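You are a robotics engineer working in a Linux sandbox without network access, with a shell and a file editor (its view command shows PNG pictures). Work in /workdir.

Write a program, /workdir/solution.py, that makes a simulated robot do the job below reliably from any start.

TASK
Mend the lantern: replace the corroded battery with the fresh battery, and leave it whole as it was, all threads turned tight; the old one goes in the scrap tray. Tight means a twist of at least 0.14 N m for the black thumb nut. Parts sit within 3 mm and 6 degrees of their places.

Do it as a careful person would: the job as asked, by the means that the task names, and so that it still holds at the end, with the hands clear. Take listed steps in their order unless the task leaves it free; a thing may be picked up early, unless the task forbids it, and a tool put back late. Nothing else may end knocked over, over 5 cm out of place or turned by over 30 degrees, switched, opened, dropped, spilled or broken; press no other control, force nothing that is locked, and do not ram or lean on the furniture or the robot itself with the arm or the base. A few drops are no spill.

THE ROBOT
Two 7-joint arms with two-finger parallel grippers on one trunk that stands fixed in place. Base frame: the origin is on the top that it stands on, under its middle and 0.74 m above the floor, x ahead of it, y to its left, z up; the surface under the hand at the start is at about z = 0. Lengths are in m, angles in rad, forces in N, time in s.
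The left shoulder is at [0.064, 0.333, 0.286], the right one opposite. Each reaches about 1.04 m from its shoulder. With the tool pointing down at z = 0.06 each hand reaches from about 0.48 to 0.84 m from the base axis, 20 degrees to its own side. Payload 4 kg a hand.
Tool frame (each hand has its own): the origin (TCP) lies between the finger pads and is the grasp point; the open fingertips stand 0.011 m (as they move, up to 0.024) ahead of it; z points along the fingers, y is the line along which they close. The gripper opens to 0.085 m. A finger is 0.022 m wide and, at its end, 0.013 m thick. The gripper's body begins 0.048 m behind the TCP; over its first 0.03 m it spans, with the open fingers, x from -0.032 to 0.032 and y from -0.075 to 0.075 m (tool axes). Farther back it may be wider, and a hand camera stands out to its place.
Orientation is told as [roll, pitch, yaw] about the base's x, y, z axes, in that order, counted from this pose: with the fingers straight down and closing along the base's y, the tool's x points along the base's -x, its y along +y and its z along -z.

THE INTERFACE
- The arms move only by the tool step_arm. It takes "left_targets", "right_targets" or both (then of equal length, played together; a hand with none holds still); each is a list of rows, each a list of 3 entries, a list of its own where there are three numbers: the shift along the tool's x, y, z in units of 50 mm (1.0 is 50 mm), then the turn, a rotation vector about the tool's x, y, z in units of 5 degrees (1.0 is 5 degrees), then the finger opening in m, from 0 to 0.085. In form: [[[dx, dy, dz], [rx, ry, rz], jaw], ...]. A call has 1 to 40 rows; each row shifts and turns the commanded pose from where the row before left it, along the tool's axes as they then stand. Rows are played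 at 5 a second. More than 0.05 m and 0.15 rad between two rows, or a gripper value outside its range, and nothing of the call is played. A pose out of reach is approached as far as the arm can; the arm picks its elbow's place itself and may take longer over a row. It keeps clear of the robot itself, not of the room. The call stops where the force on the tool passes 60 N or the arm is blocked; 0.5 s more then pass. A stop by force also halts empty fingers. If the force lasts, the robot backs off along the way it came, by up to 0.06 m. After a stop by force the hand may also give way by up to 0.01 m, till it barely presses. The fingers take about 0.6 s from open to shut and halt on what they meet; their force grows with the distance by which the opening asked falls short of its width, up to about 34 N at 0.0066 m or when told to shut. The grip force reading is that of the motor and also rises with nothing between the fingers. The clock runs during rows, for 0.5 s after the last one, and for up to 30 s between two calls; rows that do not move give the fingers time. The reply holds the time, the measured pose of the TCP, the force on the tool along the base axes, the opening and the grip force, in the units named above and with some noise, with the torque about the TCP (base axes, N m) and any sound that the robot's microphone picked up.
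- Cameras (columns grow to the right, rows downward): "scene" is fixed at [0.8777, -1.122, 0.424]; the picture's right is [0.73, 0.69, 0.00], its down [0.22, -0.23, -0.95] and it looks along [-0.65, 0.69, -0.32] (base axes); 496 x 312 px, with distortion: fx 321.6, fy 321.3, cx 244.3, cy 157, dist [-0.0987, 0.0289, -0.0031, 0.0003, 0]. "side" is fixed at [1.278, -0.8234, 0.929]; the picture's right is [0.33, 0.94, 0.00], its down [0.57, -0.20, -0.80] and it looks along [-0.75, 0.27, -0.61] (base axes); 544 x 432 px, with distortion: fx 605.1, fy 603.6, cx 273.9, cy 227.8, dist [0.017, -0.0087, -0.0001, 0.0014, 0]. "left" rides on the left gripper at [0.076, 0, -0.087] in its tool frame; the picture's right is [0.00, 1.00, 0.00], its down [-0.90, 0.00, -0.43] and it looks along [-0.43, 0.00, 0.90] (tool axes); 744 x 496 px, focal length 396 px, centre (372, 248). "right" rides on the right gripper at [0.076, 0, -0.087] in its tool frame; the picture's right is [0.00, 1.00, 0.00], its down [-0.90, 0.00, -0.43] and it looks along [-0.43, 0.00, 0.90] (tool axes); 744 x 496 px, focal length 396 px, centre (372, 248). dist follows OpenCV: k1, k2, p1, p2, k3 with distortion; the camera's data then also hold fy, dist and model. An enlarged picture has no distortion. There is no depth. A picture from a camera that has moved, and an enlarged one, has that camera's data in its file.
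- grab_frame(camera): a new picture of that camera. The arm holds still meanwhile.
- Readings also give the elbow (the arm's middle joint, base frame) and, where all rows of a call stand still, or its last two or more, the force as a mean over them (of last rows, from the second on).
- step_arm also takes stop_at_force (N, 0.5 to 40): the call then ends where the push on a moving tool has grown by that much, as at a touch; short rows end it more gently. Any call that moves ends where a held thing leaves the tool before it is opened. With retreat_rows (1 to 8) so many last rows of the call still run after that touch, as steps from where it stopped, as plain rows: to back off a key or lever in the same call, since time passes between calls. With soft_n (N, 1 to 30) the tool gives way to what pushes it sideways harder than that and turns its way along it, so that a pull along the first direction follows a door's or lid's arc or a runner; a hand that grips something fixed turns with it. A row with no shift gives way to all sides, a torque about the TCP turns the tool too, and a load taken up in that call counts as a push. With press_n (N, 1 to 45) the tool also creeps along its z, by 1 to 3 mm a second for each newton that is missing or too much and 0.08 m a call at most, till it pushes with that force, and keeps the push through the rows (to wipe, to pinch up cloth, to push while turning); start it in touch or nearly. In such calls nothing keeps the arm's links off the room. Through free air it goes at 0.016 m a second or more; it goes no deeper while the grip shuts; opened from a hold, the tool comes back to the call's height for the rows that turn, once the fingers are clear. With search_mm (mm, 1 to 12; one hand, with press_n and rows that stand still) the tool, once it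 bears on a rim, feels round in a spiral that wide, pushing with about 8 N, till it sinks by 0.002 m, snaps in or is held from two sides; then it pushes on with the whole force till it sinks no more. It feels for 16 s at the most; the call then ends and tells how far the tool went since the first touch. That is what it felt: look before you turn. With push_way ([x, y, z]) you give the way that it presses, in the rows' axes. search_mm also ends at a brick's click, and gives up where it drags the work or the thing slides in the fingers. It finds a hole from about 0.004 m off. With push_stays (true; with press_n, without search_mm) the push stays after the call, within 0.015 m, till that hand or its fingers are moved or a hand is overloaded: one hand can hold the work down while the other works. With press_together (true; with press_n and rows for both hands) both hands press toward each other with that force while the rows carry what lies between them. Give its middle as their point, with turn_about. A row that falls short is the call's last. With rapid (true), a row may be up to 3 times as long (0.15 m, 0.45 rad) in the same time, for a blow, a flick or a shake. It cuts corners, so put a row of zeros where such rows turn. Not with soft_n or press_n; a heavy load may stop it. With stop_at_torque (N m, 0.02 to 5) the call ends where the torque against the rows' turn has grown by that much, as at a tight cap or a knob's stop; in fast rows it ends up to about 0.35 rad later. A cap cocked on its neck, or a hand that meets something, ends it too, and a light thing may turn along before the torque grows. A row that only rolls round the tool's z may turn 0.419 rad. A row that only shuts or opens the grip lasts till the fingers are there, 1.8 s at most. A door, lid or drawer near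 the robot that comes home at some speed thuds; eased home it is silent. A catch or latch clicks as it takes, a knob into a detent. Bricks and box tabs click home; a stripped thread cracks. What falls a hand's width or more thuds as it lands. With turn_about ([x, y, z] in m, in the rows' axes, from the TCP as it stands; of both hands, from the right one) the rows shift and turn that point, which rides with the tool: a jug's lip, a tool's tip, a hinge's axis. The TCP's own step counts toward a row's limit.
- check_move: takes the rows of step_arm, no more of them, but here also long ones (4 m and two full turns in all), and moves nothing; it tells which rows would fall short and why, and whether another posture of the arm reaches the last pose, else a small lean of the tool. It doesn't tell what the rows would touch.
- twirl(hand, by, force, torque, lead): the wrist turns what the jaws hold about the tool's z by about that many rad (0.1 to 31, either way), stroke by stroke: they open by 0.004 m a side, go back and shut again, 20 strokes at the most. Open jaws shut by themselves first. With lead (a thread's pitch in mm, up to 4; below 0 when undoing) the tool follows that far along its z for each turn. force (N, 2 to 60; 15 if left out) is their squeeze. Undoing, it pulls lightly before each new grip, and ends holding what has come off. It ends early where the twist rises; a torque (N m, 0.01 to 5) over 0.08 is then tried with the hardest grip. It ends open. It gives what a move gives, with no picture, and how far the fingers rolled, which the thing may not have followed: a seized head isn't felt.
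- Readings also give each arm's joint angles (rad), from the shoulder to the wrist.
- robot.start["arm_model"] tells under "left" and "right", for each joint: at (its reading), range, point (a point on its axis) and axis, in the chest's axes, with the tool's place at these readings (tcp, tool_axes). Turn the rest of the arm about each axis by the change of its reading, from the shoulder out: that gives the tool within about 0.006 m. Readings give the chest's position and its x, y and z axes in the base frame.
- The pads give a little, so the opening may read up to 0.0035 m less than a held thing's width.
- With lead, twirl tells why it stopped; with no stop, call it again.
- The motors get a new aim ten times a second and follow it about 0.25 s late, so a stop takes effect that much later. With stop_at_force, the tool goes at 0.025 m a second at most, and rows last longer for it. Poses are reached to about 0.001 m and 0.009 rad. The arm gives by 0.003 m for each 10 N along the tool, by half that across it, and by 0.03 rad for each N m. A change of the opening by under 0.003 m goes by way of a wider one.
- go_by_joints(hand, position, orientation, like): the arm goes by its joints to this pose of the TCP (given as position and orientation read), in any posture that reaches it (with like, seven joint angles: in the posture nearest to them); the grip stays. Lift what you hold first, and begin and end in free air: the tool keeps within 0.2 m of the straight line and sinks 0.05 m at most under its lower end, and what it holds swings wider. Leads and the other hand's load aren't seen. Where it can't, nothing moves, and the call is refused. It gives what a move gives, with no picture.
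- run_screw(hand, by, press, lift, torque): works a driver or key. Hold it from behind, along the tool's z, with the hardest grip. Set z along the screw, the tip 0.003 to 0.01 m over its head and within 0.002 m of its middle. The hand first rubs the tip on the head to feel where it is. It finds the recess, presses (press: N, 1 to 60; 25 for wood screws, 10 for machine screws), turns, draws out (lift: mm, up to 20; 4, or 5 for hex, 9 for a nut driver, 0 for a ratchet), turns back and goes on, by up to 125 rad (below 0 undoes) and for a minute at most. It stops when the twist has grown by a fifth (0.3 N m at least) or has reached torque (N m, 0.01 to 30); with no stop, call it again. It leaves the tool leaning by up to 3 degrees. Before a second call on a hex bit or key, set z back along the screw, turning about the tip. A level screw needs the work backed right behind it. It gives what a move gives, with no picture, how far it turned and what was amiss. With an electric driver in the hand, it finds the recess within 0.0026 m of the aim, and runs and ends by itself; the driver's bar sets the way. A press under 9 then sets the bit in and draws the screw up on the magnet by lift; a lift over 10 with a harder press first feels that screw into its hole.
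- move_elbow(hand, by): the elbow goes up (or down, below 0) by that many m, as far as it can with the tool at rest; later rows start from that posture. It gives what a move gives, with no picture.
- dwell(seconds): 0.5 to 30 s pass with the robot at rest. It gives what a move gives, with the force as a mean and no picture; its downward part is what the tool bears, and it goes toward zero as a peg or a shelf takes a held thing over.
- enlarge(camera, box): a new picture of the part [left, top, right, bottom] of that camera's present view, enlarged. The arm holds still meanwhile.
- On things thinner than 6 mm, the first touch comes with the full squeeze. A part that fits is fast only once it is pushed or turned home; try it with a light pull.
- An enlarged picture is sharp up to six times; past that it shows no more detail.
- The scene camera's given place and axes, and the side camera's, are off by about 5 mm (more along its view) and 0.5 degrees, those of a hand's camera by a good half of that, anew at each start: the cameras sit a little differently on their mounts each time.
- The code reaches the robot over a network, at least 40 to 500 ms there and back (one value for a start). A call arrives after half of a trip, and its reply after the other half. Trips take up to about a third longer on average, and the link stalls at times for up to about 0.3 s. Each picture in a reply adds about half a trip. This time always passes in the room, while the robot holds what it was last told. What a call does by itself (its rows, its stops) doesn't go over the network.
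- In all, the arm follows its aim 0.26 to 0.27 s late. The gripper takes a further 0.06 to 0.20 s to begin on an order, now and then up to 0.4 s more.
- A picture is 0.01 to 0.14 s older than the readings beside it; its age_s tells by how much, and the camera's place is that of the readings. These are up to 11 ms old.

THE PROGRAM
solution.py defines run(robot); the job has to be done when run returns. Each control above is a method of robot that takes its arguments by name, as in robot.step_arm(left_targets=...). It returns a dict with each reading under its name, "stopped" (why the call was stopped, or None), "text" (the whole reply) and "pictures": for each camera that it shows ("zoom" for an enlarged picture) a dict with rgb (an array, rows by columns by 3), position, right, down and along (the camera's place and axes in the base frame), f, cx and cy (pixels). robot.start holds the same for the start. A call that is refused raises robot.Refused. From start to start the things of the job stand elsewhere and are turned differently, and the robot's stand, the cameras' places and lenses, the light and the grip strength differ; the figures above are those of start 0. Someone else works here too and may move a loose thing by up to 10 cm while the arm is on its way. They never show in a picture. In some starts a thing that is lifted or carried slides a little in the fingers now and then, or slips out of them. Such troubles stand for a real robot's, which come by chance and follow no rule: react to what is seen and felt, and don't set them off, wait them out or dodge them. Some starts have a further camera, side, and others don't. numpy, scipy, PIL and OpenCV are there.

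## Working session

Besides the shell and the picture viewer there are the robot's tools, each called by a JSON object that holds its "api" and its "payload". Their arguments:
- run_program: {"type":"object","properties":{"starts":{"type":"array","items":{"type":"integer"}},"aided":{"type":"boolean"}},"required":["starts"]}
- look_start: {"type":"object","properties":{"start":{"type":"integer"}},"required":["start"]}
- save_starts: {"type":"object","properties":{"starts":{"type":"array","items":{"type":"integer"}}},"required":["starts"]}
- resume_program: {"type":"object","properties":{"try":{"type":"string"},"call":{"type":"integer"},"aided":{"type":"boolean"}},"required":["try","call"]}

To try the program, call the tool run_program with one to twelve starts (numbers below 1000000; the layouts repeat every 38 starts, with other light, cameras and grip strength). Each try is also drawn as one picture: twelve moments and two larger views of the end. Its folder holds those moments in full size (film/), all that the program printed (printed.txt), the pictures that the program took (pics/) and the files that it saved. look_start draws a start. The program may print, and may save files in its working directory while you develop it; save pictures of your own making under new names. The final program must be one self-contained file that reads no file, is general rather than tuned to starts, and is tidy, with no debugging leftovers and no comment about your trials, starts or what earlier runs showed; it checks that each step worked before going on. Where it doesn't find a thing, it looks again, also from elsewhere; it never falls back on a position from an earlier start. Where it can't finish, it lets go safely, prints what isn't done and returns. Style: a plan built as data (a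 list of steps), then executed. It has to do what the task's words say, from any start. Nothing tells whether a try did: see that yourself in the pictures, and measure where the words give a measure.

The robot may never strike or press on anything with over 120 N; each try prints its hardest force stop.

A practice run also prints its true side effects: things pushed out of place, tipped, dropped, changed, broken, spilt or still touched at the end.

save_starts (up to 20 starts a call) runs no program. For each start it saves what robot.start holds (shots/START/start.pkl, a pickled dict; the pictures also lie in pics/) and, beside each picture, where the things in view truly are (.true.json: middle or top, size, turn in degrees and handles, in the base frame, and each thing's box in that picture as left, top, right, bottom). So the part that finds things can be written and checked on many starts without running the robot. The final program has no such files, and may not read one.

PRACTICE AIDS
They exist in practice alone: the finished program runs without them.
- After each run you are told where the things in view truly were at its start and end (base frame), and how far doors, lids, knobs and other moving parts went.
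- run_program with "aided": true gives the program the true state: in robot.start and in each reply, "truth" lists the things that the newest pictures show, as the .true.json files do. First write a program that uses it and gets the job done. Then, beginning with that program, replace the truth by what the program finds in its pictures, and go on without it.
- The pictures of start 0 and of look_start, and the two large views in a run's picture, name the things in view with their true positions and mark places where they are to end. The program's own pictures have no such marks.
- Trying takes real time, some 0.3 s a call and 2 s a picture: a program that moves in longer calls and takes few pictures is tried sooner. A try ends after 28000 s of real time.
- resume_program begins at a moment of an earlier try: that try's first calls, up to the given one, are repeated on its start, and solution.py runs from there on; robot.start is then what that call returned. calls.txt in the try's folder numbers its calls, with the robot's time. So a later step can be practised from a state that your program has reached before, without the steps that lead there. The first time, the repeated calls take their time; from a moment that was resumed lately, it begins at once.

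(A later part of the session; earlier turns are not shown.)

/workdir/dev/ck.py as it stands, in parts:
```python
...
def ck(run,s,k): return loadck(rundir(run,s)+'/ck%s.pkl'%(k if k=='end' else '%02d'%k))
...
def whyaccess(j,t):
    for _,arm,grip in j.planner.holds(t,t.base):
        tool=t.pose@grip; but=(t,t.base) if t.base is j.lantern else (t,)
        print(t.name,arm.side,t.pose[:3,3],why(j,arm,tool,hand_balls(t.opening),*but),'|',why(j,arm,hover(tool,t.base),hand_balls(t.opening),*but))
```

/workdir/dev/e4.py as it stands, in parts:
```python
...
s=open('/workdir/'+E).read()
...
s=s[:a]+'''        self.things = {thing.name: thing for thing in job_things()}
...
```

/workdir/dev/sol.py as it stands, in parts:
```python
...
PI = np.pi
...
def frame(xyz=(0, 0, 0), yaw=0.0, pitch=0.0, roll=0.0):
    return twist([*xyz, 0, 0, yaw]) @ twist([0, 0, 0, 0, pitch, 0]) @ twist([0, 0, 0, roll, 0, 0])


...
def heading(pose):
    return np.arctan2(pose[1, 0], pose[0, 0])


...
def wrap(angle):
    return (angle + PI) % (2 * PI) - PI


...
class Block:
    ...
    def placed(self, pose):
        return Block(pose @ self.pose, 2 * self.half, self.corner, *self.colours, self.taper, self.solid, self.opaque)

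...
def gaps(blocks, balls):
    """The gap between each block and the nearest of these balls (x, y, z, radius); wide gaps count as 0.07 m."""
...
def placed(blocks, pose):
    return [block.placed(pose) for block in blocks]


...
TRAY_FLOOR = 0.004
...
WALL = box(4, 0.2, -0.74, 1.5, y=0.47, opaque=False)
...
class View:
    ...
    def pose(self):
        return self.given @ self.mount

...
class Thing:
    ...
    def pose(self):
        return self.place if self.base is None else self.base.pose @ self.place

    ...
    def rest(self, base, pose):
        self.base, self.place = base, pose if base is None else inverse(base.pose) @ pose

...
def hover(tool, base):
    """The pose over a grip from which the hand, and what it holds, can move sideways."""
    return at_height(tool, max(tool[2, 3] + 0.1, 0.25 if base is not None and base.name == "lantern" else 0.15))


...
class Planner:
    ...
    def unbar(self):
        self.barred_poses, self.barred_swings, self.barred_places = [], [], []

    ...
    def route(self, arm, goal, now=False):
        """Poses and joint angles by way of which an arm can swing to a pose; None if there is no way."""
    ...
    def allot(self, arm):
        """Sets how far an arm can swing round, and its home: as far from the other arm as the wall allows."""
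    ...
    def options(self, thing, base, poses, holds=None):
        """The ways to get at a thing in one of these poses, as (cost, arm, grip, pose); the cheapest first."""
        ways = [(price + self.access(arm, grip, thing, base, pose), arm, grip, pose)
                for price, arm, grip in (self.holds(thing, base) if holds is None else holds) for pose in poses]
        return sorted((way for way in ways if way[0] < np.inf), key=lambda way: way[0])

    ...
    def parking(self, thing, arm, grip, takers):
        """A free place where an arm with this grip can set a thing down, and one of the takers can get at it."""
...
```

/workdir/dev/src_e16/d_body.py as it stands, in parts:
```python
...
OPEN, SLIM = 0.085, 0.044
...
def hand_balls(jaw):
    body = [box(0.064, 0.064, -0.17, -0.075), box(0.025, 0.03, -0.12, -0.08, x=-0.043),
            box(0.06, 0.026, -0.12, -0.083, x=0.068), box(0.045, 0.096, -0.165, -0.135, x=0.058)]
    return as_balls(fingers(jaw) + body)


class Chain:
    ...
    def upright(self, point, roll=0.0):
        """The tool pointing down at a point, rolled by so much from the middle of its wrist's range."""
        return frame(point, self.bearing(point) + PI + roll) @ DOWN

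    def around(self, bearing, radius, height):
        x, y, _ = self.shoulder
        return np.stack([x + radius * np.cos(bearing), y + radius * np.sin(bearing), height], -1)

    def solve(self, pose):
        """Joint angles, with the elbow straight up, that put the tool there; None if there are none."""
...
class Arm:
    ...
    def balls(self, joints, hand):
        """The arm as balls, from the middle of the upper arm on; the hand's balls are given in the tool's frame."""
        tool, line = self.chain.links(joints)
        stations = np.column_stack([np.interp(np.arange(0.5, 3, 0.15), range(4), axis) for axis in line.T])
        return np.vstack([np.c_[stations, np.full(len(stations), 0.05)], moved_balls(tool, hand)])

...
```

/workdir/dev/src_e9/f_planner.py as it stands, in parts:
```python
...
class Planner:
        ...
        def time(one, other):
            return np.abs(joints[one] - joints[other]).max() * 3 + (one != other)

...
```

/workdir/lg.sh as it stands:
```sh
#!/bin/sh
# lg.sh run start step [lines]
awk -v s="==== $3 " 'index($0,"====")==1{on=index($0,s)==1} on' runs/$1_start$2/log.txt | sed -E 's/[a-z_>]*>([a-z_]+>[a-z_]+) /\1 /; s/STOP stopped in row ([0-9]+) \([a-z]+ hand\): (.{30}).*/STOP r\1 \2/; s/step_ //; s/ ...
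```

```bash
cd /workdir; cat > dev/b7.py <<'EOF'
from ck import *
import time
j=ck(30,110,11); s=j.scene; L=j.lantern; P=j.planner; P.unbar()
arm=P.worker=s.arms[1]
old=j.things['corroded battery']
def test(label):
    goals=[j.tray.pose@frame((0,0,TRAY_FLOOR),yaw) for yaw in np.arange(12)*PI/6]
    ends=P.options(old,j.tray,goals); takers=[(0,a,g) for _,a,g,_ in ends]
    print(label,'takers',len(takers),len({id(g) for _,_,g in takers}),{a.side for _,a,_ in takers})
    ways=P.options(old,old.base,[old.pose]); print([(round(w[0],2),w[1].side) for w in ways])
    for _,a,g,_ in ways:
        t=time.time(); p=P.parking(old,a,g,takers)
        print('route',P.route(a,hover(old.pose@g,L)) is not None,'parking',None if p is None else (p[:3,3],np.degrees(heading(p))),time.time()-t)
test('as in 110')
flip=abs(wrap(heading(L.pose)-np.radians(17)))>PI/2
L.place=frame((0.113,0.159,0),np.radians(17)+PI*flip)
for n,p,y in (('bar',(-0.076,0.15),-162),('deck',(-0.175,-0.175),-87),('globe',(0.176,-0.049),0),('hood',(-0.351,-0.2),162),('first nut',(-0.022,0.225),0),('second nut',(0.174,0.024),0)):
    j.things[n].rest(None,frame((*p,0),np.radians(y)))
test('as in 148')
EOF
cd dev && python b7.py; cd ..; ./lg.sh 030 110 11 | cut -c1-170 | head -60
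```

```text
as in 110 takers 68 12 {'left'}
[(np.float64(0.05), 'right'), (np.float64(0.09), 'right')]
route True parking (array([-0.4, -0. ,  0. ]), np.float64(98.50060840086381)) 0.4050462245941162
route True parking (array([-0.4, -0. ,  0. ]), np.float64(-81.49939159913619)) 0.38381242752075195
as in 148 takers 68 12 {'left'}
[(np.float64(0.05), 'right'), (np.float64(0.09), 'right')]
route True parking (array([-0.4, -0. ,  0. ]), np.float64(98.50060840086381)) 0.5282855033874512
route True parking (array([-0.4, -0. ,  0. ]), np.float64(-81.49939159913619)) 0.4667797088623047
==== 11 scrap the corroded battery (call 277)
 278 t900 J r move>swing (-0.0482 0.1581 0.2206) y0.31 w0.0266 F(-0.5 -0.1 0.3)
 279 t904 J r move>swing (0.4308 -0.0444 0.2847) y-1.37 w0.0266 F(-0.2 0.1 0.9)
 280 t907 J r move>swing (0.4408 -0.5246 0.3441) y-3.06 w0.0266 F(0.7 -0.8 0.7)
 281 t911 J r move>swing (0.0485 -0.7095 0.3990) y1.54 w0.0266 F(0.8 -0.1 -0.4)
 282 t914 J l move>swing (0.1371 0.5522 0.1521) y-1.20 w0.0445 F(0.6 0.6 0.5)
       sight tray good 61/62 doubt 0.1 ERR(-0.6 -0.9 -0.0) 0.3 tilt 0/0.0
 284 t920 J l move>swing (0.0486 0.7097 0.3992) y-1.54 w0.0445 F(0.1 0.4 -0.1) cpu1.4
 285 t923 J r move>swing (0.4129 -0.5585 0.3530) y2.18 w0.0266 F(-0.8 0.5 0.9)
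 286 t926 J r move>swing (0.4717 -0.1322 0.3036) y2.81 w0.0266 F(-0.2 -0.5 0.4)
 287 t930 J r move>swing (0.1096 0.1553 0.2501) y-2.85 w0.0266 F(0.0 0.3 0.3)
       sight lantern good 125/138 doubt 0.2 ERR(0.4 0.6 0.0) -0.4 tilt 0/0.0
       sight corroded battery good 66/68 doubt 0.2 ERR(-0.3 0.2 0.0) -0.5 tilt 0/0.0
 289 t931 r reach_for>grip (0.1100 0.1553 0.2504) y-2.85 w0.0566 F(0.2 -0.1 0.2)
 290 t939 r take>reach_for (0.1105 0.1549 0.0928) y-2.86 w0.0566 F(0.2 -0.2 0.5)
       sight lantern good 74/94 doubt 0.2 ERR(1.1 0.5 0.0) -0.3 tilt 0/0.0
       sight corroded battery good 46/53 doubt 0.1 ERR(-0.7 -0.4 0.0) -0.5 tilt 0/0.0
 292 t941 r take>reach_for (0.1101 0.1552 0.0587) y-2.85 w0.0566 F(-0.1 0.0 0.0)
       sight lantern good 74/93 doubt 0.1 ERR(0.9 0.5 0.0) -0.3 tilt 0/0.0
       sight corroded battery good 57/63 doubt 0.1 ERR(-1.0 -0.3 0.0) -0.5 tilt 0/0.0
 294 t943 r take>grip (0.1101 0.1550 0.0586) y-2.85 w0.0468 F(0.2 -0.4 0.7)
 295 t946 r pick_up>take (0.1104 0.1548 0.1072) y-2.85 w0.0468 F(0.4 -0.2 -4.7)
 296 t950 r take>go (0.1092 0.1556 0.2499) y-2.85 w0.0468 F(0.5 -0.2 -4.6)
       held corroded battery True good 102/109 doubt 0.2 ERR(-1.1 -0.7 -0.0) -0.6 tilt 0/0.1 in hand [ 4.4  0.2 53.8]
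 298 t967 J r move>swing (0.0866 -0.0715 0.2440) y-2.42 w0.0468 F(0.7 0.7 -3.8) cpu14.7
 299 t969 J r move>swing (0.0098 -0.1360 0.1542) y-2.07 w0.0468 F(-0.6 0.8 -5.3)
 300 t972 J r move>swing (-0.0532 -0.1647 0.1539) y-0.98 w0.0468 F(0.3 0.1 -5.1)
 301 t974 J r move>swing (-0.1514 -0.1783 0.2439) y0.12 w0.0468 F(-0.1 -0.6 -4.8)
 302 t979 J r move>swing (-0.4002 0.0015 0.3197) y-1.42 w0.0468 F(-1.1 -0.6 -4.3)
 303 t981 J r move>swing (-0.3998 0.0014 0.1533) y-1.42 w0.0468 F(-0.6 -0.4 -4.6)
       held corroded battery True good 104/109 doubt 0.2 ERR(0.5 -0.8 -0.7) 0.4 tilt 0/0.1 in hand [ 4.4  0.2 53.8]
 305 t985 r set_down>go (-0.4003 0.0009 0.0843) y-1.42 w0.0468 F(-0.5 0.8 -4.5)
 306 t990 r set_down>touch (-0.4003 0.0004 0.0535) y-1.42 w0.0468 F(0.1 0.0 -4.7) STOP r19 the force on the tool changed 
 307 t991 r release>grip (-0.4003 0.0003 0.0536) y-1.42 w0.0567 F(-0.1 0.0 -0.6)
 308 t994 r release>go (-0.4003 0.0007 0.0939) y-1.42 w0.0567 F(0.4 -0.6 -0.1)
 309 t996 r release>go (-0.4002 0.0011 0.1537) y-1.42 w0.0562 F(0.9 -0.5 0.2)
 310 t1002 r move>grip (-0.4001 0.0010 0.1534) y-1.42 w0.0442 F(-0.1 -0.1 0.0) cpu4.5
 311 t1003 J r move>swing (-0.4000 0.0007 0.2210) y-1.42 w0.0442 F(-1.1 0.6 -0.2)
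 312 t1006 J r move>swing (-0.1108 -0.2071 0.4001) y-1.42 w0.0442 F(0.0 0.1 0.0)
 313 t1010 J r move>swing (0.0821 -0.0786 0.4065) y-2.25 w0.0442 F(0.4 -0.2 0.4)
 314 t1013 J r move>swing (0.3254 -0.2010 0.4082) y-3.08 w0.0442 F(0.2 0.8 -0.1)
 315 t1016 J r move>swing (0.3426 -0.5141 0.4055) y2.37 w0.0442 F(0.1 -0.5 0.0)
 316 t1020 J r move>swing (0.0487 -0.7103 0.3988) y1.54 w0.0442 F(-0.3 -0.1 0.4)
 317 t1025 J l move>swing (0.3390 0.5210 0.4063) y-2.91 w0.0445 F(0.3 -0.7 -0.5) cpu1.7
 318 t1029 J l move>swing (0.3313 0.2154 0.4081) y2.00 w0.0445 F(-0.2 -0.4 -0.1)
 319 t1032 J l move>swing (0.1033 0.0814 0.4064) y0.62 w0.0445 F(-0.8 0.5 -0.7)
 320 t1035 J l move>swing (-0.0950 0.1886 0.4000) y-0.76 w0.0445 F(-0.1 1.0 -0.1)
 321 t1037 J l move>swing (-0.2514 0.2198 0.4201) y-1.16 w0.0445 F(-0.6 1.0 0.6)
 322 t1040 J l move>swing (-0.4006 -0.0010 0.1766) y-1.48 w0.0445 F(0.1 -0.4 -1.2)
 323 t1041 J l move>swing (-0.3997 -0.0010 0.1263) y-1.48 w0.0445 F(0.3 -0.2 -0.3)
 325 t1046 J l move>swing (-0.3699 -0.0003 0.2073) y-0.04 w0.0445 F(-0.8 0.0 0.3)
 327 t1051 J l move>swing (-0.4004 -0.0008 0.1266) y1.32 w0.0445 F(-0.5 0.1 0.3)
 329 t1056 J l move>swing (-0.4003 -0.0011 0.2067) y2.72 w0.0445 F(0.6 0.3 -1.0)
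       match good 295/345 doubt 0.1 [ 0.8 -0.9 -2.6 -1.2 -1.7  1.5]
 331 t1061 J l move>swing (-0.3999 -0.0023 0.1540) y1.72 w0.0445 F(0.6 0.1 -0.7)
       search corroded battery None 
       sight corroded battery good 68/88 doubt 0.2 ERR(0.1 -0.4 -0.0) -0.4 tilt 0/0.0
 333 t1063 l reach_for>grip (-0.3999 -0.0022 0.1539) y1.72 w0.0564 F(-0.0 -0.0 -0.2)
 334 t1067 l take>reach_for (-0.4002 -0.0004 0.0866) y1.72 w0.0564 F(-0.1 0.2 -0.6)
       search corroded battery None 
```

```bash
cd /workdir; cat > dev/b8.py <<'EOF'
from ck import *
import time
j=ck(30,110,11); s=j.scene; L=j.lantern; P=j.planner; P.unbar()
arm=P.worker=s.arms[1]
old=j.things['corroded battery']; leaf=j.things['leaflet']
print('sectors',[a.sector for a in s.arms],'table',s.table[:3,3],np.degrees(heading(s.table)))
T0,F0=s.table,leaf.place
rng=np.random.default_rng(0)
for k in range(14):
    d=rng.normal(0,0.005,2); e=rng.normal(0,0.005,2)
    s.table=T0@frame((*d,0),rng.normal(0,0.005)); leaf.place=F0@frame((*e,0),rng.normal(0,0.02))
    for a in s.arms: P.allot(a)
    goals=[j.tray.pose@frame((0,0,TRAY_FLOOR),yaw) for yaw in np.arange(12)*PI/6]
    ends=P.options(old,j.tray,goals); takers=[(0,a,g) for _,a,g,_ in ends]
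    ways=P.options(old,old.base,[old.pose])
    _,a,g,_=ways[0]
    t=time.time(); p=P.parking(old,a,g,takers)
    print(d,e,np.round([a.sector for a in s.arms],1).tolist(),'parking',None if p is None else (p[:3,3],round(np.degrees(heading(p)))),round(time.time()-t,1),flush=True)
EOF
cd dev && timeout 550 python b8.py; ls ../runs/035_start148/pics | tail -30 | tr '\n' ' '; tail -32 ../runs/035_start148/calls.txt | tr '\n' ';'
```

```text
sectors [(np.float64(-3.3), np.float64(3.300000000000005)), (np.float64(-3.3), np.float64(3.300000000000005))] table [-0.135  0.299  0.   ] 90.39022128157698
[ 0.001 -0.001] [0.003 0.001] [[-3.3, 3.3], [-3.3, 3.3]] parking (array([-0.4, -0. ,  0. ]), 99) 0.3
[0.007 0.005] [-0.004 -0.006] [[-3.3, 3.3], [-3.3, 3.3]] parking (array([-0.4, -0. ,  0. ]), 99) 0.3
[-0.012 -0.001] [-0.006 -0.004] [[-3.3, 3.3], [-3.3, 3.3]] parking (array([-0.4, -0. ,  0. ]), 99) 0.3
[0.002 0.005] [-0.001  0.007] [[-3.3, 3.3], [-3.3, 3.3]] parking (array([-0.4  , -0.025,  0.   ]), 101) 0.3
[0.005 0.   ] [-0.004 -0.005] [[-3.3, 3.3], [-3.3, 3.3]] parking (array([-0.4, -0. ,  0. ]), 99) 0.3
[-0.005 -0.001] [-0.001  0.003] [[-3.3, 3.3], [-3.3, 3.3]] parking (array([-0.4, -0. ,  0. ]), 99) 0.3
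[-0.003 -0.001] [0.004 0.007] [[-3.3, 3.3], [-3.3, 3.3]] parking (array([-0.4, -0. ,  0. ]), 99) 0.3
[0.007 0.004] [ 0.001 -0.002] [[-3.3, 3.3], [-3.3, 3.3]] parking (array([-0.4, -0. ,  0. ]), 99) 0.3
[0.009 0.007] [ 0.002 -0.006] [[-3.3, 3.3], [-3.3, 3.3]] parking (array([-0.4, -0. ,  0. ]), 99) 0.3
[-0.006  0.002] [0.002 0.003] [[-3.3, 3.3], [-3.3, 3.3]] parking (array([-0.325, -0.075,  0.   ]), -168) 0.4
[-0.002 -0.006] [ 0.009 -0.002] [[-3.3, 3.3], [-3.3, 3.3]] parking (array([-0.4  , -0.025,  0.   ]), 101) 0.3
[0.008 0.007] [ 0.003 -0.011] [[-3.3, 3.3], [-3.3, 3.3]] parking (array([-0.4, -0. ,  0. ]), 99) 0.3
[ 0.005 -0.003] [ 0.009 -0.007] [[-3.3, 3.3], [-3.3, 3.3]] parking (array([-0.4, -0. ,  0. ]), 99) 0.2
[0.   0.01] [ 0.001 -0.003] [[-3.3, 3.3], [-3.3, 3.3]] parking (array([-0.4  , -0.025,  0.   ]), 101) 0.3
364_right.json 364_right.png 368_left.json 368_left.png 372_right.json 372_right.png 376_left.json 376_left.png 380_right.json 380_right.png 384_left.json 384_left.png 388_right.json 388_right.png 392_left.json 392_left.png 396_right.json 396_right.png 400_left.json 400_left.png 404_right.json 404_right.png 408_left.json 408_left.png 412_right.json 412_right.png 416_left.json 416_left.png 420_right.json 420_right.png 338 1310.9 s go_by_joints;339 1311.1 s grab_frame;340 1345.4 s step_arm;341 1348.7 s go_by_joints;342 1352.4 s go_by_joints;343 1352.6 s grab_frame;344 1386.4 s go_by_joints;345 1389.4 s go_by_joints;346 1389.8 s grab_frame;347 1424.0 s step_arm;348 1427.4 s go_by_joints;349 1431.1 s go_by_joints;350 1431.4 s grab_frame;351 1465.1 s go_by_joints;352 1468.2 s go_by_joints;353 1468.5 s grab_frame;354 1502.8 s step_arm;355 1505.9 s go_by_joints;356 1509.6 s go_by_joints;357 1509.9 s grab_frame;358 1543.7 s go_by_joints;359 1546.8 s go_by_joints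;360 1547.0 s grab_frame;361 1581.4 s step_arm;362 1584.5 s go_by_joints;363 1588.1 s go_by_joints;364 1588.4 s grab_frame;365 1622.2 s go_by_joints;366 1625.3 s go_by_joints;367 1625.6 s grab_frame;368 1659.9 s step_arm;369 1662.8 s go_by_joints;
```

```bash
cd /workdir; cat build.sh; ./build.sh dev 12; wc -l solution.py
```

```text
#!/bin/sh
# build.sh            -> dev/sol.py only
# build.sh dev [upto] [from] [run folder]  -> solution.py with the harness
# build.sh final      -> clean solution.py
cd /workdir
cat src/*.py > dev/sol.py
if [ "$1" = dev ]; then
  cat dev/sol.py dev/tail.py > solution.py
  echo "_UPTO, _FROM, _CK = ${2:-99}, ${3:-0}, '${4:-}'" >> solution.py
  echo "_DROPS = ${DROPS:-None}" >> solution.py
fi
if [ "$1" = final ]; then cp dev/sol.py solution.py; fi
2274 solution.py
```

{"api": "run_program", "payload": {"starts": [148], "aided": true}}

```text
start 148: the program ran to its end; ended at 1683 s after 370 calls; force stops 0; side effects: none; picture: runs/036_start148/film.png
truly, at the start (base frame, m): red lantern body middle [0.071, 0.156, 0.08], turned 60.0 degrees; fresh battery middle [-0.011, 0.591, 0.024], turned -94.0 degrees; white lamp deck middle [0.071, 0.156, 0.101], turned 60.0 degrees; clear lantern globe middle [0.071, 0.156, 0.107], turned 60.0 degrees; red lantern hood middle [0.071, 0.156, 0.159], turned 60.0 degrees; black thumb nut middle [0.039, 0.101, 0.161], turned 60.0 degrees; black thumb nut middle [0.104, 0.211, 0.161], turned 60.0 degrees; scrap top [0.14, 0.553, 0.004], turned 83.0 degrees; scrap tray middle [0.14, 0.553, 0.016], turned 83.0 degrees
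truly, at the end (base frame, m): red lantern body middle [0.111, 0.156, 0.08], turned 22.0 degrees; fresh battery middle [-0.011, 0.591, 0.024], turned -94.0 degrees; yellow hold-down bar middle [-0.076, 0.151, 0.007], turned 62.0 degrees; white lamp deck middle [-0.175, -0.15, 0.033], turned 97.0 degrees; clear lantern globe middle [0.174, -0.049, 0.035], turned 149.0 degrees; red lantern hood middle [-0.349, -0.199, 0.022], turned 162.0 degrees; black thumb nut middle [-0.022, 0.226, 0.009], turned 133.0 degrees; black thumb nut middle [0.178, 0.027, 0.009], turned 45.0 degrees; corroded battery middle [0.112, 0.157, 0.029], turned 22.0 degrees; scrap top [0.14, 0.553, 0.004], turned 83.0 degrees; scrap tray middle [0.14, 0.553, 0.016], turned 83.0 degrees
To find the things on it: the fresh battery is not to be seen.
To scrap the corroded battery: no hand gets at the corroded battery.
To scrap the corroded battery: no hand gets at the corroded battery.
To scrap the corroded battery: no hand gets at the corroded battery.
To scrap the corroded battery: no hand gets at the corroded battery.
To scrap the corroded battery: no hand gets at the corroded battery.
To scrap the corroded battery: no hand gets at the corroded battery.
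To scrap the corroded battery: no hand gets at the corroded battery.
To scrap the corroded battery: no hand gets at the corroded battery.
Not done: scrap the corroded battery.
sim 1683 real 2537 cpu 842 calls 370 pics 76
```

```bash
cd /workdir; ./build.sh final; cat > dev/b7.py <<'EOF'
from ck import *
import time
j=ck(36,148,11); s=j.scene; L=j.lantern; P=j.planner; P.unbar()
print('worker',P.worker.side,'sectors',[a.sector for a in s.arms],'table',s.table[:3,3],np.degrees(heading(s.table)))
for n,t in j.things.items(): print(n,t.pose[:3,3],round(np.degrees(heading(t.pose))))
old=j.things['corroded battery']
whyaccess(j,old)
goals=[j.tray.pose@frame((0,0,TRAY_FLOOR),yaw) for yaw in np.arange(12)*PI/6]
ends=P.options(old,j.tray,goals); takers=[(0,a,g) for _,a,g,_ in ends]
print('takers',len(takers),len({id(g) for _,_,g in takers}),{a.side for _,a,_ in takers})
ways=P.options(old,old.base,[old.pose]); print([(round(w[0],2),w[1].side) for w in ways])
for _,a,g,_ in ways[:1]:
    t=time.time(); p=P.parking(old,a,g,takers)
    print('route',P.route(a,hover(old.pose@g,L)) is not None,'parking',None if p is None else (p[:3,3],np.degrees(heading(p))),time.time()-t)
EOF
cd dev && timeout 500 python b7.py; cd ..; ./lg.sh 036 148 0 | cut -c1-170 | head; ./lg.sh 036 148 1 | cut -c1-170 | head -70
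```

```text
worker right sectors [(np.float64(1.0000000000000042), np.float64(3.300000000000005)), (np.float64(0.9000000000000037), np.float64(3.300000000000005))] table [-0.13   0.302 -0.   ] 89.82208303421211
tray [0.139 0.554 0.   ] 83
leaflet [-0.188  0.33   0.   ] 95
lantern [0.111 0.157 0.   ] 22
fresh battery [-0.014  0.592 -0.   ] -94
corroded battery [0.11  0.156 0.005] 22
bar [-0.075  0.151  0.   ] 152
deck [-0.175 -0.149  0.   ] 97
globe [ 0.174 -0.049  0.   ] 149
hood [-0.349 -0.199  0.   ] 162
first nut [0.175 0.025 0.   ] -154
second nut [-0.025  0.225  0.   ] 10
corroded battery right [0.11  0.156 0.005] span 0.482 q7 1.89 post True stand1 0.056 stand4 0.058 | span 0.547 q7 1.97 post True stand5 0.042 idle0 0.051
corroded battery right [0.11  0.156 0.005] span 0.512 q7 -0.94 post True stand4 0.058 stand5 0.063 | span 0.574 q7 -0.99 post True stand5 0.042 idle0 0.050
takers 48 12 {'left'}
[(np.float64(0.05), 'right'), (np.float64(0.1), 'right')]
route True parking None 26.161603927612305
==== 0 find the table (call 0)
==== 1 find the things on it (call 4)
   5 t10 r move>grip (0.3747 0.0342 0.3028) y-0.00 w0.0442 F(-0.1 -0.3 -0.0) cpu7.0
   6 t18 J r move>swing (0.1158 -0.1276 0.4001) y-1.84 w0.0442 F(0.2 0.3 0.4)
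   7 t20 l move>grip (0.3472 0.4907 0.3722) y0.00 w0.0446 F(0.2 0.0 0.1)
   8 t24 J l move>swing (0.0290 0.7205 0.3958) y-0.17 w0.0446 F(-0.2 -0.6 -0.3)
   9 t29 J l move>swing (-0.3640 0.4803 0.4096) y-0.34 w0.0446 F(-0.2 -0.4 0.0)
  11 t34 J l move>swing (0.0496 0.7096 0.3993) y-1.54 w0.0446 F(-0.7 0.0 0.4)
  12 t38 J r move>swing (0.0525 -0.0799 0.4101) y-2.54 w0.0442 F(-0.4 0.1 0.4)
  14 t43 J r move>swing (0.1162 -0.1278 0.3994) y-1.84 w0.0442 F(0.6 -0.6 0.8)
  15 t47 J l move>swing (-0.0438 0.5571 0.4098) y-0.14 w0.0446 F(-0.1 -0.3 -0.1)
  17 t52 J l move>swing (0.0489 0.7097 0.3988) y-1.54 w0.0446 F(-0.1 -0.9 0.3)
  18 t55 J r move>swing (0.0464 0.1195 0.4094) y-1.54 w0.0442 F(-0.2 -1.0 0.4)
  20 t59 J r move>swing (0.0535 -0.1207 0.3997) y-1.54 w0.0442 F(-0.1 0.7 0.4)
  21 t62 J r move>swing (-0.1378 -0.2600 0.3996) y-0.34 w0.0442 F(-0.1 0.5 -0.7)
  22 t65 J r move>swing (-0.3648 -0.1794 0.4094) y-0.34 w0.0442 F(0.3 0.0 -0.4)
  24 t69 J r move>swing (-0.1378 -0.2594 0.4003) y-0.34 w0.0442 F(0.2 -0.4 0.4)
  25 t72 J r move>swing (-0.0364 -0.1431 0.3999) y-1.09 w0.0442 F(-0.9 0.0 -0.1)
  26 t74 J r move>swing (0.1161 -0.1285 0.3995) y-1.84 w0.0442 F(-0.4 1.1 0.2)
  27 t78 J l move>swing (-0.1271 0.7388 0.4105) y-2.14 w0.0446 F(-0.1 0.2 0.0)
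       search tray None 
       search tray None 
       search tray good 46/46 doubt 0.4 (0.1437 0.5518 -0.0000) 83.7
       search tray None 
       search tray None 
       search tray good 48/50 doubt 0.3 (0.1394 0.5542 0.0000) 83.3
       search lantern None 
       search lantern None 
       search lantern None 
       search lantern good 126/132 doubt 0.1 ERR(1.3 -1.7 -0.0) -0.3 tilt 0/0.0
       search lantern None 
       search lantern None 
       search leaflet None 
       search leaflet None 
       search leaflet good 38/40 doubt 0.5 (-0.1877 0.3298 0.0000) 94.9
       search leaflet None 
       search leaflet None 
       search leaflet None 
       search fresh battery None 
       search fresh battery None 
       search fresh battery None 
       search fresh battery None 
       search fresh battery None 
       search fresh battery None 
!!!! TROUBLE the fresh battery is not to be seen [('survey', 1518), ('find', 1515)]
==== 1 find the things on it (call 28)
  29 t112 J l move>swing (-0.2717 0.6342 0.4099) y-0.74 w0.0446 F(0.0 0.0 -0.1) cpu40.5
  31 t118 J l move>swing (0.0492 0.7095 0.3990) y-1.54 w0.0446 F(-0.3 0.1 0.3) cpu1.8
  32 t122 J r move>swing (0.1501 -0.0971 0.4099) y-2.94 w0.0442 F(0.3 0.3 -0.3)
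  34 t125 J r move>swing (0.1357 -0.1341 0.3997) y-2.94 w0.0442 F(-0.3 -0.9 -0.3) cpu1.6
  35 t129 J r move>swing (-0.0275 -0.1396 0.3993) y-1.14 w0.0442 F(0.7 0.5 -0.1)
  36 t133 J r move>swing (-0.1383 -0.2602 0.3997) y0.66 w0.0442 F(0.1 -0.3 0.1)
  37 t135 J r move>swing (-0.3642 -0.1797 0.4097) y0.66 w0.0442 F(0.2 -0.2 1.0)
  39 t140 J r move>swing (-0.1378 -0.2598 0.4002) y0.66 w0.0442 F(0.1 -0.2 -0.3) cpu1.6
  40 t143 J r move>swing (-0.0369 -0.1437 0.3997) y-0.59 w0.0442 F(1.0 0.1 0.0)
  41 t146 J r move>swing (0.1162 -0.1280 0.3998) y-1.85 w0.0442 F(-1.0 0.0 0.3)
  42 t150 J l move>swing (-0.1753 0.4131 0.4101) y0.66 w0.0446 F(-1.0 -0.2 -0.6)
  44 t155 J l move>swing (-0.0444 0.5570 0.4098) y-1.14 w0.0446 F(0.5 0.3 0.5) cpu1.5
  45 t159 J l move>swing (0.1507 0.5630 0.4099) y-2.94 w0.0446 F(-0.1 -0.2 0.6)
       search fresh battery None 
       search fresh battery None 
       search fresh battery None 
       search fresh battery good 37/47 doubt 0.5 ERR(0.6 0.5 0.0) 0.7 tilt 0/0.0
       search fresh battery good 47/51 doubt 0.4 ERR(-3.2 1.2 -0.0) 0.3 tilt 0/0.0
```

```bash
cd /workdir; cat > dev/b8.py <<'EOF'
from ck import *
for run,st,k in ((36,148,1),(36,148,2),(30,110,1)):
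    j=ck(run,st,k); s=j.scene; P=j.planner
    print(run,st,k,'table',s.table[:3,3],np.degrees(heading(s.table)),[a.chain.shoulder for a in s.arms],[np.round(a.sector,1) for a in s.arms])
    for arm in s.arms:
        chain=arm.chain; blocks=s.stand+[WALL.placed(s.table)]
        out=[]
        for b in np.arange(-3,3.01,0.3):
            g=gaps(blocks,arm.balls(chain.solve(chain.upright(chain.around(b,0.21,0.4))),hand_balls(OPEN)))
            out.append('%.1f:%d/%.3f'%(b,np.argmin(g),g.min()))
        print(' ',arm.side,len(blocks),' '.join(out))
EOF
cd dev && timeout 500 python b8.py; cd ..; grep -n "sector" src/*.py; sed -n 1,130p src/d_body.py
```

```text
36 148 1 table [-0.126  0.303 -0.   ] -89.62273892535961 [array([0.06 , 0.33 , 0.286]), array([ 0.06 , -0.33 ,  0.286])] [array([1. , 3.3]), array([0.9, 3.3])]
  left 9 -3.0:8/0.036 -2.7:8/0.043 -2.4:8/0.058 -2.1:2/0.037 -1.8:3/0.055 -1.5:0/0.070 -1.2:8/0.029 -0.9:8/-0.033 -0.6:8/-0.082 -0.3:8/-0.099 -0.0:8/-0.094 0.3:8/-0.100 0.6:8/-0.084 0.9:8/-0.035 1.2:8/0.027 1.5:0/0.070 1.8:0/0.070 2.1:0/0.070 2.4:8/0.065 2.7:8/0.047 3.0:8/0.037
  right 9 -3.0:8/0.041 -2.7:8/0.051 -2.4:8/0.068 -2.1:0/0.070 -1.8:0/0.070 -1.5:0/0.070 -1.2:8/0.034 -0.9:8/-0.028 -0.6:8/-0.077 -0.3:8/-0.099 -0.0:8/-0.099 0.3:8/-0.098 0.6:8/-0.079 0.9:8/-0.031 1.2:8/0.031 1.5:0/0.070 1.8:3/0.055 2.1:2/0.037 2.4:8/0.063 2.7:8/0.048 3.0:8/0.040
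36 148 2 table [-0.13   0.302 -0.   ] 89.82208303421211 [array([0.06 , 0.33 , 0.286]), array([ 0.06 , -0.33 ,  0.286])] [array([1. , 3.3]), array([0.9, 3.3])]
  left 9 -3.0:0/0.070 -2.7:0/0.070 -2.4:3/0.070 -2.1:2/0.037 -1.8:3/0.055 -1.5:0/0.070 -1.2:0/0.070 -0.9:0/0.070 -0.6:0/0.070 -0.3:0/0.070 -0.0:0/0.070 0.3:0/0.070 0.6:0/0.070 0.9:0/0.070 1.2:0/0.070 1.5:0/0.070 1.8:0/0.070 2.1:0/0.070 2.4:0/0.070 2.7:0/0.070 3.0:0/0.070
  right 9 -3.0:0/0.070 -2.7:0/0.070 -2.4:0/0.070 -2.1:0/0.070 -1.8:0/0.070 -1.5:0/0.070 -1.2:0/0.070 -0.9:0/0.070 -0.6:0/0.070 -0.3:0/0.070 -0.0:0/0.070 0.3:0/0.070 0.6:0/0.070 0.9:0/0.070 1.2:0/0.070 1.5:0/0.070 1.8:3/0.055 2.1:2/0.037 2.4:0/0.070 2.7:0/0.070 3.0:0/0.070
30 110 1 table [-0.141  0.278 -0.   ] 90.10045233519631 [array([0.06 , 0.33 , 0.286]), array([ 0.06 , -0.33 ,  0.286])] [array([-3.3,  3.3]), array([-3.3,  3.3])]
  left 9 -3.0:0/0.070 -2.7:0/0.070 -2.4:0/0.070 -2.1:2/0.037 -1.8:3/0.055 -1.5:0/0.070 -1.2:0/0.070 -0.9:0/0.070 -0.6:0/0.070 -0.3:0/0.070 -0.0:0/0.070 0.3:0/0.070 0.6:0/0.070 0.9:0/0.070 1.2:0/0.070 1.5:0/0.070 1.8:0/0.070 2.1:0/0.070 2.4:0/0.070 2.7:0/0.070 3.0:0/0.070
  right 9 -3.0:0/0.070 -2.7:0/0.070 -2.4:0/0.070 -2.1:0/0.070 -1.8:0/0.070 -1.5:0/0.070 -1.2:0/0.070 -0.9:0/0.070 -0.6:0/0.070 -0.3:0/0.070 -0.0:0/0.070 0.3:0/0.070 0.6:0/0.070 0.9:0/0.070 1.2:0/0.070 1.5:0/0.070 1.8:3/0.055 2.1:2/0.037 2.4:3/0.070 2.7:0/0.070 3.0:0/0.070
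src/d_body.py:122:        self.mount, self.view, self.home, self.sector = None, None, self.joints, (-PI, PI)
src/f_planner.py:72:        least, most = np.clip(arm.sector, -3, 3)
src/f_planner.py:102:        if (arm.sector[0] < arm.chain.bearing(pose[:3, 3] - WRIST * pose[:3, 2]) < arm.sector[1]
src/f_planner.py:187:            arm.sector = run[0] - 0.3, run[-1] + 0.3


# ---------------------------------------------------------------- the robot's own body

DOWN = np.diag([-1.0, 1.0, -1.0, 1.0])
LENS = frame((0.076, 0, -0.087), pitch=-0.4447) @ frame(yaw=PI / 2)
WRIST = 0.31
SPANS = 0.252, 0.705
OPEN, SLIM = 0.085, 0.044
GIVE = 0.0003
POST = [disc(0.09, 0, 0.09), box(0.19, 0.07, 0.07, 0.125, x=-0.018), rod((0, 0, 0.1), (-0.175, 0, 0.8), 0.022),
        box(0.14, 0.15, 0.75, 0.88, x=-0.14)]


def finger_tip(jaw):
    """How far the finger tips stand ahead of the tool's origin."""
    return np.sqrt(0.0575 ** 2 - (jaw / 2 - 0.0055) ** 2) - 0.033


def fingers(jaw):
    tip = finger_tip(jaw)
    return [part for side in (-1, 1) for part in (
        box(0.022, 0.013, tip - 0.04, tip, y=side * (jaw / 2 + 0.0065)),
        box(0.027, 0.022, tip - 0.05, tip - 0.026, y=side * (jaw / 2 + 0.011)),
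        box(0.038, 0.036, tip - 0.07, tip - 0.042, y=side * (jaw / 2 + 0.018)),
        box(0.038, 0.075, -0.095, -0.05, y=side * 0.0375))]


@lru_cache(None)
def hand_balls(jaw):
    body = [box(0.064, 0.064, -0.17, -0.075), box(0.025, 0.03, -0.12, -0.08, x=-0.043),
            box(0.06, 0.026, -0.12, -0.083, x=0.068), box(0.045, 0.096, -0.165, -0.135, x=0.058)]
    return as_balls(fingers(jaw) + body)


class Chain:
    """The joints of one arm, from robot.start["arm_model"]."""

    def __init__(self, model, chest):
        self.rest, self.range = np.array(model["at"]), np.array(model["range"])
        self.points = carry(chest, model["point"])
        self.axes = np.array(model["axis"]) @ chest[:3, :3].T
        self.axes /= np.linalg.norm(self.axes, axis=1)[:, None]
        self.screws = np.zeros((7, 4, 4))
        self.screws[:, :3, :3] = np.cross(np.eye(3), self.axes[:, None])
        self.screws[:, :3, 3] = np.cross(self.points, self.axes)
        self.tool = frame(carry(chest, model["tcp"]))
        self.tool[:3, :3] = chest[:3, :3] @ np.array(model["tool_axes"]).T
        self.shoulder = np.r_[self.points[0, :2], self.points[1, 2]]
        self.sense = np.sign(self.axes[0, 2])

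    def forward(self, joints):
        """The tool's pose, and a point and the direction of each joint's axis."""
        angles = (joints - self.rest)[:, None, None]
        turns = np.eye(4) + np.sin(angles) * self.screws + (1 - np.cos(angles)) * (self.screws @ self.screws)
        poses = np.array(list(itertools.accumulate(turns, np.matmul)))
        points, axes = (np.einsum("nij,nj->ni", poses[:, :3, :3], each) for each in (self.points, self.axes))
        return poses[-1] @ self.tool, points + poses[:, :3, 3], axes

    def span(self, pose):
        """The distance from shoulder to wrist."""
        return np.linalg.norm(pose[:3, 3] - WRIST * pose[:3, 2] - self.shoulder)

    def bearing(self, point):
        return np.arctan2(point[..., 1] - self.shoulder[1], point[..., 0] - self.shoulder[0])

    def radius(self, point):
        return np.linalg.norm((point - self.shoulder)[..., :2], axis=-1)

    def upright(self, point, roll=0.0):
        """The tool pointing down at a point, rolled by so much from the middle of its wrist's range."""
        return frame(point, self.bearing(point) + PI + roll) @ DOWN

    def around(self, bearing, radius, height):
        x, y, _ = self.shoulder
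        return np.stack([x + radius * np.cos(bearing), y + radius * np.sin(bearing), height], -1)

    def solve(self, pose):
        """Joint angles, with the elbow straight up, that put the tool there; None if there are none."""
        if not SPANS[0] < self.span(pose) < SPANS[1]:
            return None
        bearing = self.bearing(pose[:3, 3] - WRIST * pose[:3, 2])
        roll = wrap(heading(pose) - bearing)
        joints = np.array([self.sense * bearing, 0.2, 0, 1.7, 0, 1.24, self.sense * roll])
        for _ in range(25):
            tool, points, axes = self.forward(joints)
            error = np.r_[pose[:3, 3] - tool[:3, 3], cv2.Rodrigues(pose[:3, :3] @ tool[:3, :3].T)[0].ravel()]
            if np.abs(error).max() < 5e-4:
                joints = wrap(joints)
                usable = ((joints > self.range[:, 0]) & (joints < self.range[:, 1])).all() and abs(joints[6]) < 2.97
                return joints if usable else None
            slope = np.vstack([np.cross(axes, tool[:3, 3] - points).T, axes.T]) * [1, 1, 0, 1, 1, 1, 1]
            change = slope.T @ np.linalg.solve(slope @ slope.T + 1e-5 * np.eye(6), error)
            joints = joints + change * min(1, 0.5 / np.abs(change).max())
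        return None

    def links(self, joints):
        """The tool's pose, and the moving links as a line through shoulder, elbow, wrist and hand."""
        tool, points, _ = self.forward(joints)
        return tool, np.array([self.shoulder, points[3], points[5], carry(tool, (0, 0, -0.17))])

    def column(self):
        return [disc(0.094, 0, 0.2, *self.shoulder[:2]), disc(0.125, 0.2, 0.34, *self.shoulder[:2])]


class Trouble(Exception):
    """Something did not go as planned. The step may be tried again."""


class Arm:
    """Moves one arm and keeps its readings."""

    base = None

    def __init__(self, robot, side):
        self.robot, self.side = robot, side
        chest = frame(robot.start["chest position"])
        chest[:3, :3] = np.transpose(robot.start["chest axes"])
        self.chain = Chain(robot.start["arm_model"][side], chest)
        self.note(robot.start)
        self.jaw = min(self.width, OPEN)
        self.mount, self.view, self.home, self.sector = None, None, self.joints, (-PI, PI)

    def note(self, reply):
        roll, pitch, yaw = reply[f"{self.side}_orientation"]
        self.pose = frame(reply[f"{self.side}_position"], yaw, pitch, roll) @ DOWN
        self.joints = np.array(reply[f"{self.side}_joint angles"])
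        self.width, self.squeeze = reply[f"{self.side}_grip_width"], reply[f"{self.side}_finger_force"]
        self.force = np.array(reply.get(f"{self.side}_mean force", reply[f"{self.side}_contact_force"]))
        self.stopped = reply.get("stopped")
```

```bash
cd /workdir; sed -n 1,110p src/c_vision.py; ls runs/036_start148/pics | head -12; cat dev/mkworld.py | head -50; cat dev/geo.py | head -40; ls shots | wc -l; ls shots | tr '\n' ' '
```

```text
# ---------------------------------------------------------------- finding things in pictures

FLAT = np.array([0.03, 0.03, 1e-5, 1e-5, 1e-5, 0.5])
ASKEW = np.array([0.02, 0.02, 0.02, 0.2, 0.2, 0.5])
IN_HAND = np.array([0.001, 0.0003, 0.003, 0.005, 0.05, 0.05])
ROUND_IN_HAND = np.array([0.0005, 0.0003, 0.003, 1e-4, 1e-4, 1e-4])
MOUNT_PLAY = np.array([0.003, 0.003, 0.004, 0.006, 0.006, 0.006])


def tone(rgb, colour):
    """A value that is higher on a thing of that colour than beside it, by about 1 at a clear edge."""
    r, g, b = np.moveaxis(np.log(rgb + np.float32(10)), -1, 0)
    if colour == "red":
        return ramp(r - g, 0.4, 0.8)
    if colour == "blue":
        return ramp(b - r, 0.25, 0.6)
    if colour == "green":
        return ramp(g - r, 0.2, 0.5)
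    if colour == "yellow":
        return ramp(g - b, 0.45, 0.9) * ramp(r - g, 0.75, 0.55) * ramp(r - g, -0.1, 0.05)
    if colour == "paper":
        return 4 * g + 8 * np.clip(r - b, -0.3, 0.3)
    if colour == "glass":
        return np.where(np.abs(b - r) < 0.3, 35 * (b - r), np.nan)
    if colour == "dark":
        return 2 * np.maximum(4.9 - np.maximum(np.maximum(r, g), b), 0) * ramp(np.abs(r - b), 0.7, 0.25)
    return np.minimum(np.minimum(r, g), b) * {"light": 5, "any": 4, "glint": 12, "shade": -12}[colour]


def contrast(inside, outside, colour):
    step = np.nan_to_num(inside - outside)
    return np.clip(np.abs(step) if colour == "any" else step, -0.5, 1)


class View:
    """One picture, with the hand that took it blanked out. The camera sits off its given pose by `mount`."""

    def __init__(self, picture, arms=(), given=None, mount=None, fingers=()):
        self.rgb, self.arms, self.given = picture["rgb"], list(arms), given
        self.trued, self.mount = mount is not None, np.eye(4) if mount is None else mount
        if given is None:
            self.given = np.eye(4)
            self.given[:3] = np.column_stack([picture[key] for key in ("right", "down", "along", "position")])
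        self.focal = picture["f"], picture.get("fy", picture["f"])
        self.centre = picture["cx"], picture["cy"]
        self.distortion = picture.get("dist")
        blank = np.zeros(self.rgb.shape[:2], np.uint8)
        for block in fingers:
            pixels = self.project(block.grid(0.01))
            pixels = pixels[pixels[:, 0] > -1e4].astype(np.int32)
            if len(pixels) > 2:
                cv2.fillConvexPoly(blank, cv2.convexHull(pixels), 1)
        self.blank = cv2.dilate(blank, np.ones((13, 13), np.uint8)) > 0

    @property
    def pose(self):
        return self.given @ self.mount

    @property
    def eye(self):
        return self.pose[:3, 3]

    def project(self, points):
        local = carry(inverse(self.pose), points)
        depth = np.maximum(local[..., 2], 1e-3)
        x, y, valid = local[..., 0] / depth, local[..., 1] / depth, depth > 0.02
        if self.distortion is not None:
            k1, k2, p1, p2, k3 = self.distortion
            r2 = x * x + y * y
            k = 1 + r2 * (k1 + r2 * (k2 + r2 * k3))
            x, y = x * k + 2 * p1 * x * y + p2 * (r2 + 2 * x * x), y * k + p1 * (r2 + 2 * y * y) + 2 * p2 * x * y
            valid &= r2 < 1.6
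        pixels = np.stack([x * self.focal[0] + self.centre[0] - 0.5, y * self.focal[1] + self.centre[1] - 0.5], -1)
        return np.where(valid[..., None], pixels, -1e4)

    def read(self, image, pixels):
        """The image's values at these pixels; not a number outside it or on the hand."""
        column, row = np.moveaxis(np.rint(pixels).astype(np.int32), -1, 0)
        inside = (column >= 0) & (column < image.shape[1]) & (row >= 0) & (row < image.shape[0])
        column, row = column * inside, row * inside
        return np.where(inside & ~self.blank[row, column], image[row, column], np.nan)

    def shows(self, points, blocks=()):
        """Which of these points are in the picture with nothing in front of them."""
        towards = self.eye - points
        lifted = points + 0.003 * towards / np.linalg.norm(towards, axis=1)[:, None]
        return ((self.read(self.blank, self.project(points)) == 0)
                & ~hidden(list(blocks) + self.arms, self.eye, lifted, 0.0005))


def outline(block, eye, count):
    """The block's outline as seen from an eye (or from many), in the block's axes.

    Gives points, and the directions out of the outline and along it.
    """
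    if block.lying:
        return flank_outline(block, eye, count)
    points, outward = block.ring(count)
    top, foot = points + block.half[2] * UP, points - block.half[2] * UP - block.taper * outward
    facing = ((eye[..., None, :] - top) * (2 * block.half[2] * outward - block.taper * UP)).sum(-1) > 0
    return np.where((facing == (eye[..., 2:] > 0))[..., None], foot, top), outward, np.cross(outward, UP)


def flank_outline(block, eye, count):
    """The outline of a cylinder seen from the side: two lines and two arcs."""
    x, y, z = np.split(eye, 3, -1)
    run, (radius, _, half) = np.linspace(-0.75, 0.75, count // 4), block.half
    toward, spread = np.arctan2(y, x), np.arccos(radius / np.maximum(np.hypot(x, y), radius))
000_left.json
000_left.png
000_right.json
000_right.png
000_scene.json
000_scene.png
000_side.json
000_side.png
001_left.json
001_left.png
002_right.json
002_right.png
from rv import *
import sol,pickle
def loadck(path):
    class U(pickle.Unpickler):
        def persistent_load(s,name): return np.frombuffer(__import__('zlib').decompress(name[2]),bool).reshape(name[1]) if name[0]=='blank' else None if name=='robot' else np.zeros(name[1],np.uint8) if isinstance(name,tuple) else getattr(sol,name)
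        def find_class(s,m,n): return getattr(sol,n) if hasattr(sol,n) and 'numpy' not in m else super().find_class(m,n)
    return U(open(path,'rb')).load()
if __name__=='__main__':
    W=pickle.load(open('world.pkl','rb')) if os.path.exists('world.pkl') else {}
    NAMES={'lantern':'red lantern body','tray':'scrap tray','leaflet':'leaflet','fresh battery':'fresh battery'}
    for d in sorted(glob.glob('/workdir/runs/'+sys.argv[1]+'_start*')):
        n=int(d.split('start')[1]); f=d+'/ck02.pkl' if os.path.exists(d+'/ck02.pkl') else d+'/ckend.pkl'
        j=loadck(f); s=j.scene; T={}
        for c in calls(d)[::-1]:
            for t in c['reply'].get('truth',[]): T[t['name']]=t
        w={'table':s.table}; o=[]
        for k,v in NAMES.items():
            if not s.things[k].known: o.append(k+' MISSING'); continue
            P=s.things[k].pose; w[k]=P
            if v in T:
                Q=P@frame((-0.137,0.0735,0)) if k=='leaflet' else P
                o.append('%s %.0fmm %.1f'%(k[:4],np.linalg.norm(Q[:2,3]-T[v]['centre'][:2])*1000,(np.degrees(heading(P))-T[v]['yaw']+90)%180-90))
        if n<38: W[n]=w
        print(n,fmt(s.table),' | '.join(o))
    pickle.dump(W,open('world.pkl','wb'))
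import numpy as np, cv2, pickle, json, glob
def project(pic,P):
    d=np.asarray(P,float)-pic['position']
    z=d@pic['along']; zz=np.maximum(z,1e-3)
    x=d@pic['right']/zz; y=d@pic['down']/zz
    ok=z>0.02
    if 'dist' in pic:
        k1,k2,p1,p2,k3=pic['dist']; r2=x*x+y*y; ok&=r2<1.6
        k=1+r2*(k1+r2*(k2+r2*k3))
        x,y=x*k+2*p1*x*y+p2*(r2+2*x*x),y*k+p1*(r2+2*y*y)+2*p2*x*y
    u=pic['f']*x+pic['cx']; v=pic.get('fy',pic['f'])*y+pic['cy']
    return np.stack([np.where(ok,u,-1e4),np.where(ok,v,-1e4)],-1)
def load(s): return pickle.load(open(f'/workdir/shots/{s}/start.pkl','rb'))
def truth(s):
    T={}
    for f in sorted(glob.glob(f'/workdir/shots/{s}/pics/*.true.json')):
        for t in json.load(open(f))['things']: T[t['name']]=t
    return T
def ortho(pic,z=0,ext=1.3,res=0.005):
    g=np.arange(ext,-ext,-res); X,Y=np.meshgrid(g,g,indexing='ij')
    uv=project(pic,np.stack([X,Y,np.full_like(X,z)],-1)).astype(np.float32)
    return cv2.remap(pic['rgb'],uv[...,0],uv[...,1],cv2.INTER_LINEAR)
38
0 1 10 11 12 13 14 15 16 17 18 19 2 20 21 22 23 24 25 26 27 28 29 3 30 31 32 33 34 35 36 37 4 5 6 7 8 9 
```

```bash
cd /workdir; python - <<'EOF'
import cv2,glob,numpy as np
fs=sorted(glob.glob('runs/036_start148/pics/00[0-4]_*.png')); print(fs)
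ims=[cv2.resize(cv2.imread(f),(600,400)) for f in fs][:4]
while len(ims)<4: ims.append(ims[0]*0)
cv2.imwrite('pics/t.png',np.vstack([np.hstack(ims[:2]),np.hstack(ims[2:4])]))
EOF
```

```text
['runs/036_start148/pics/000_left.png', 'runs/036_start148/pics/000_right.png', 'runs/036_start148/pics/000_scene.png', 'runs/036_start148/pics/000_side.png', 'runs/036_start148/pics/001_left.png', 'runs/036_start148/pics/002_right.png', 'runs/036_start148/pics/003_scene.png', 'runs/036_start148/pics/004_side.png']
```

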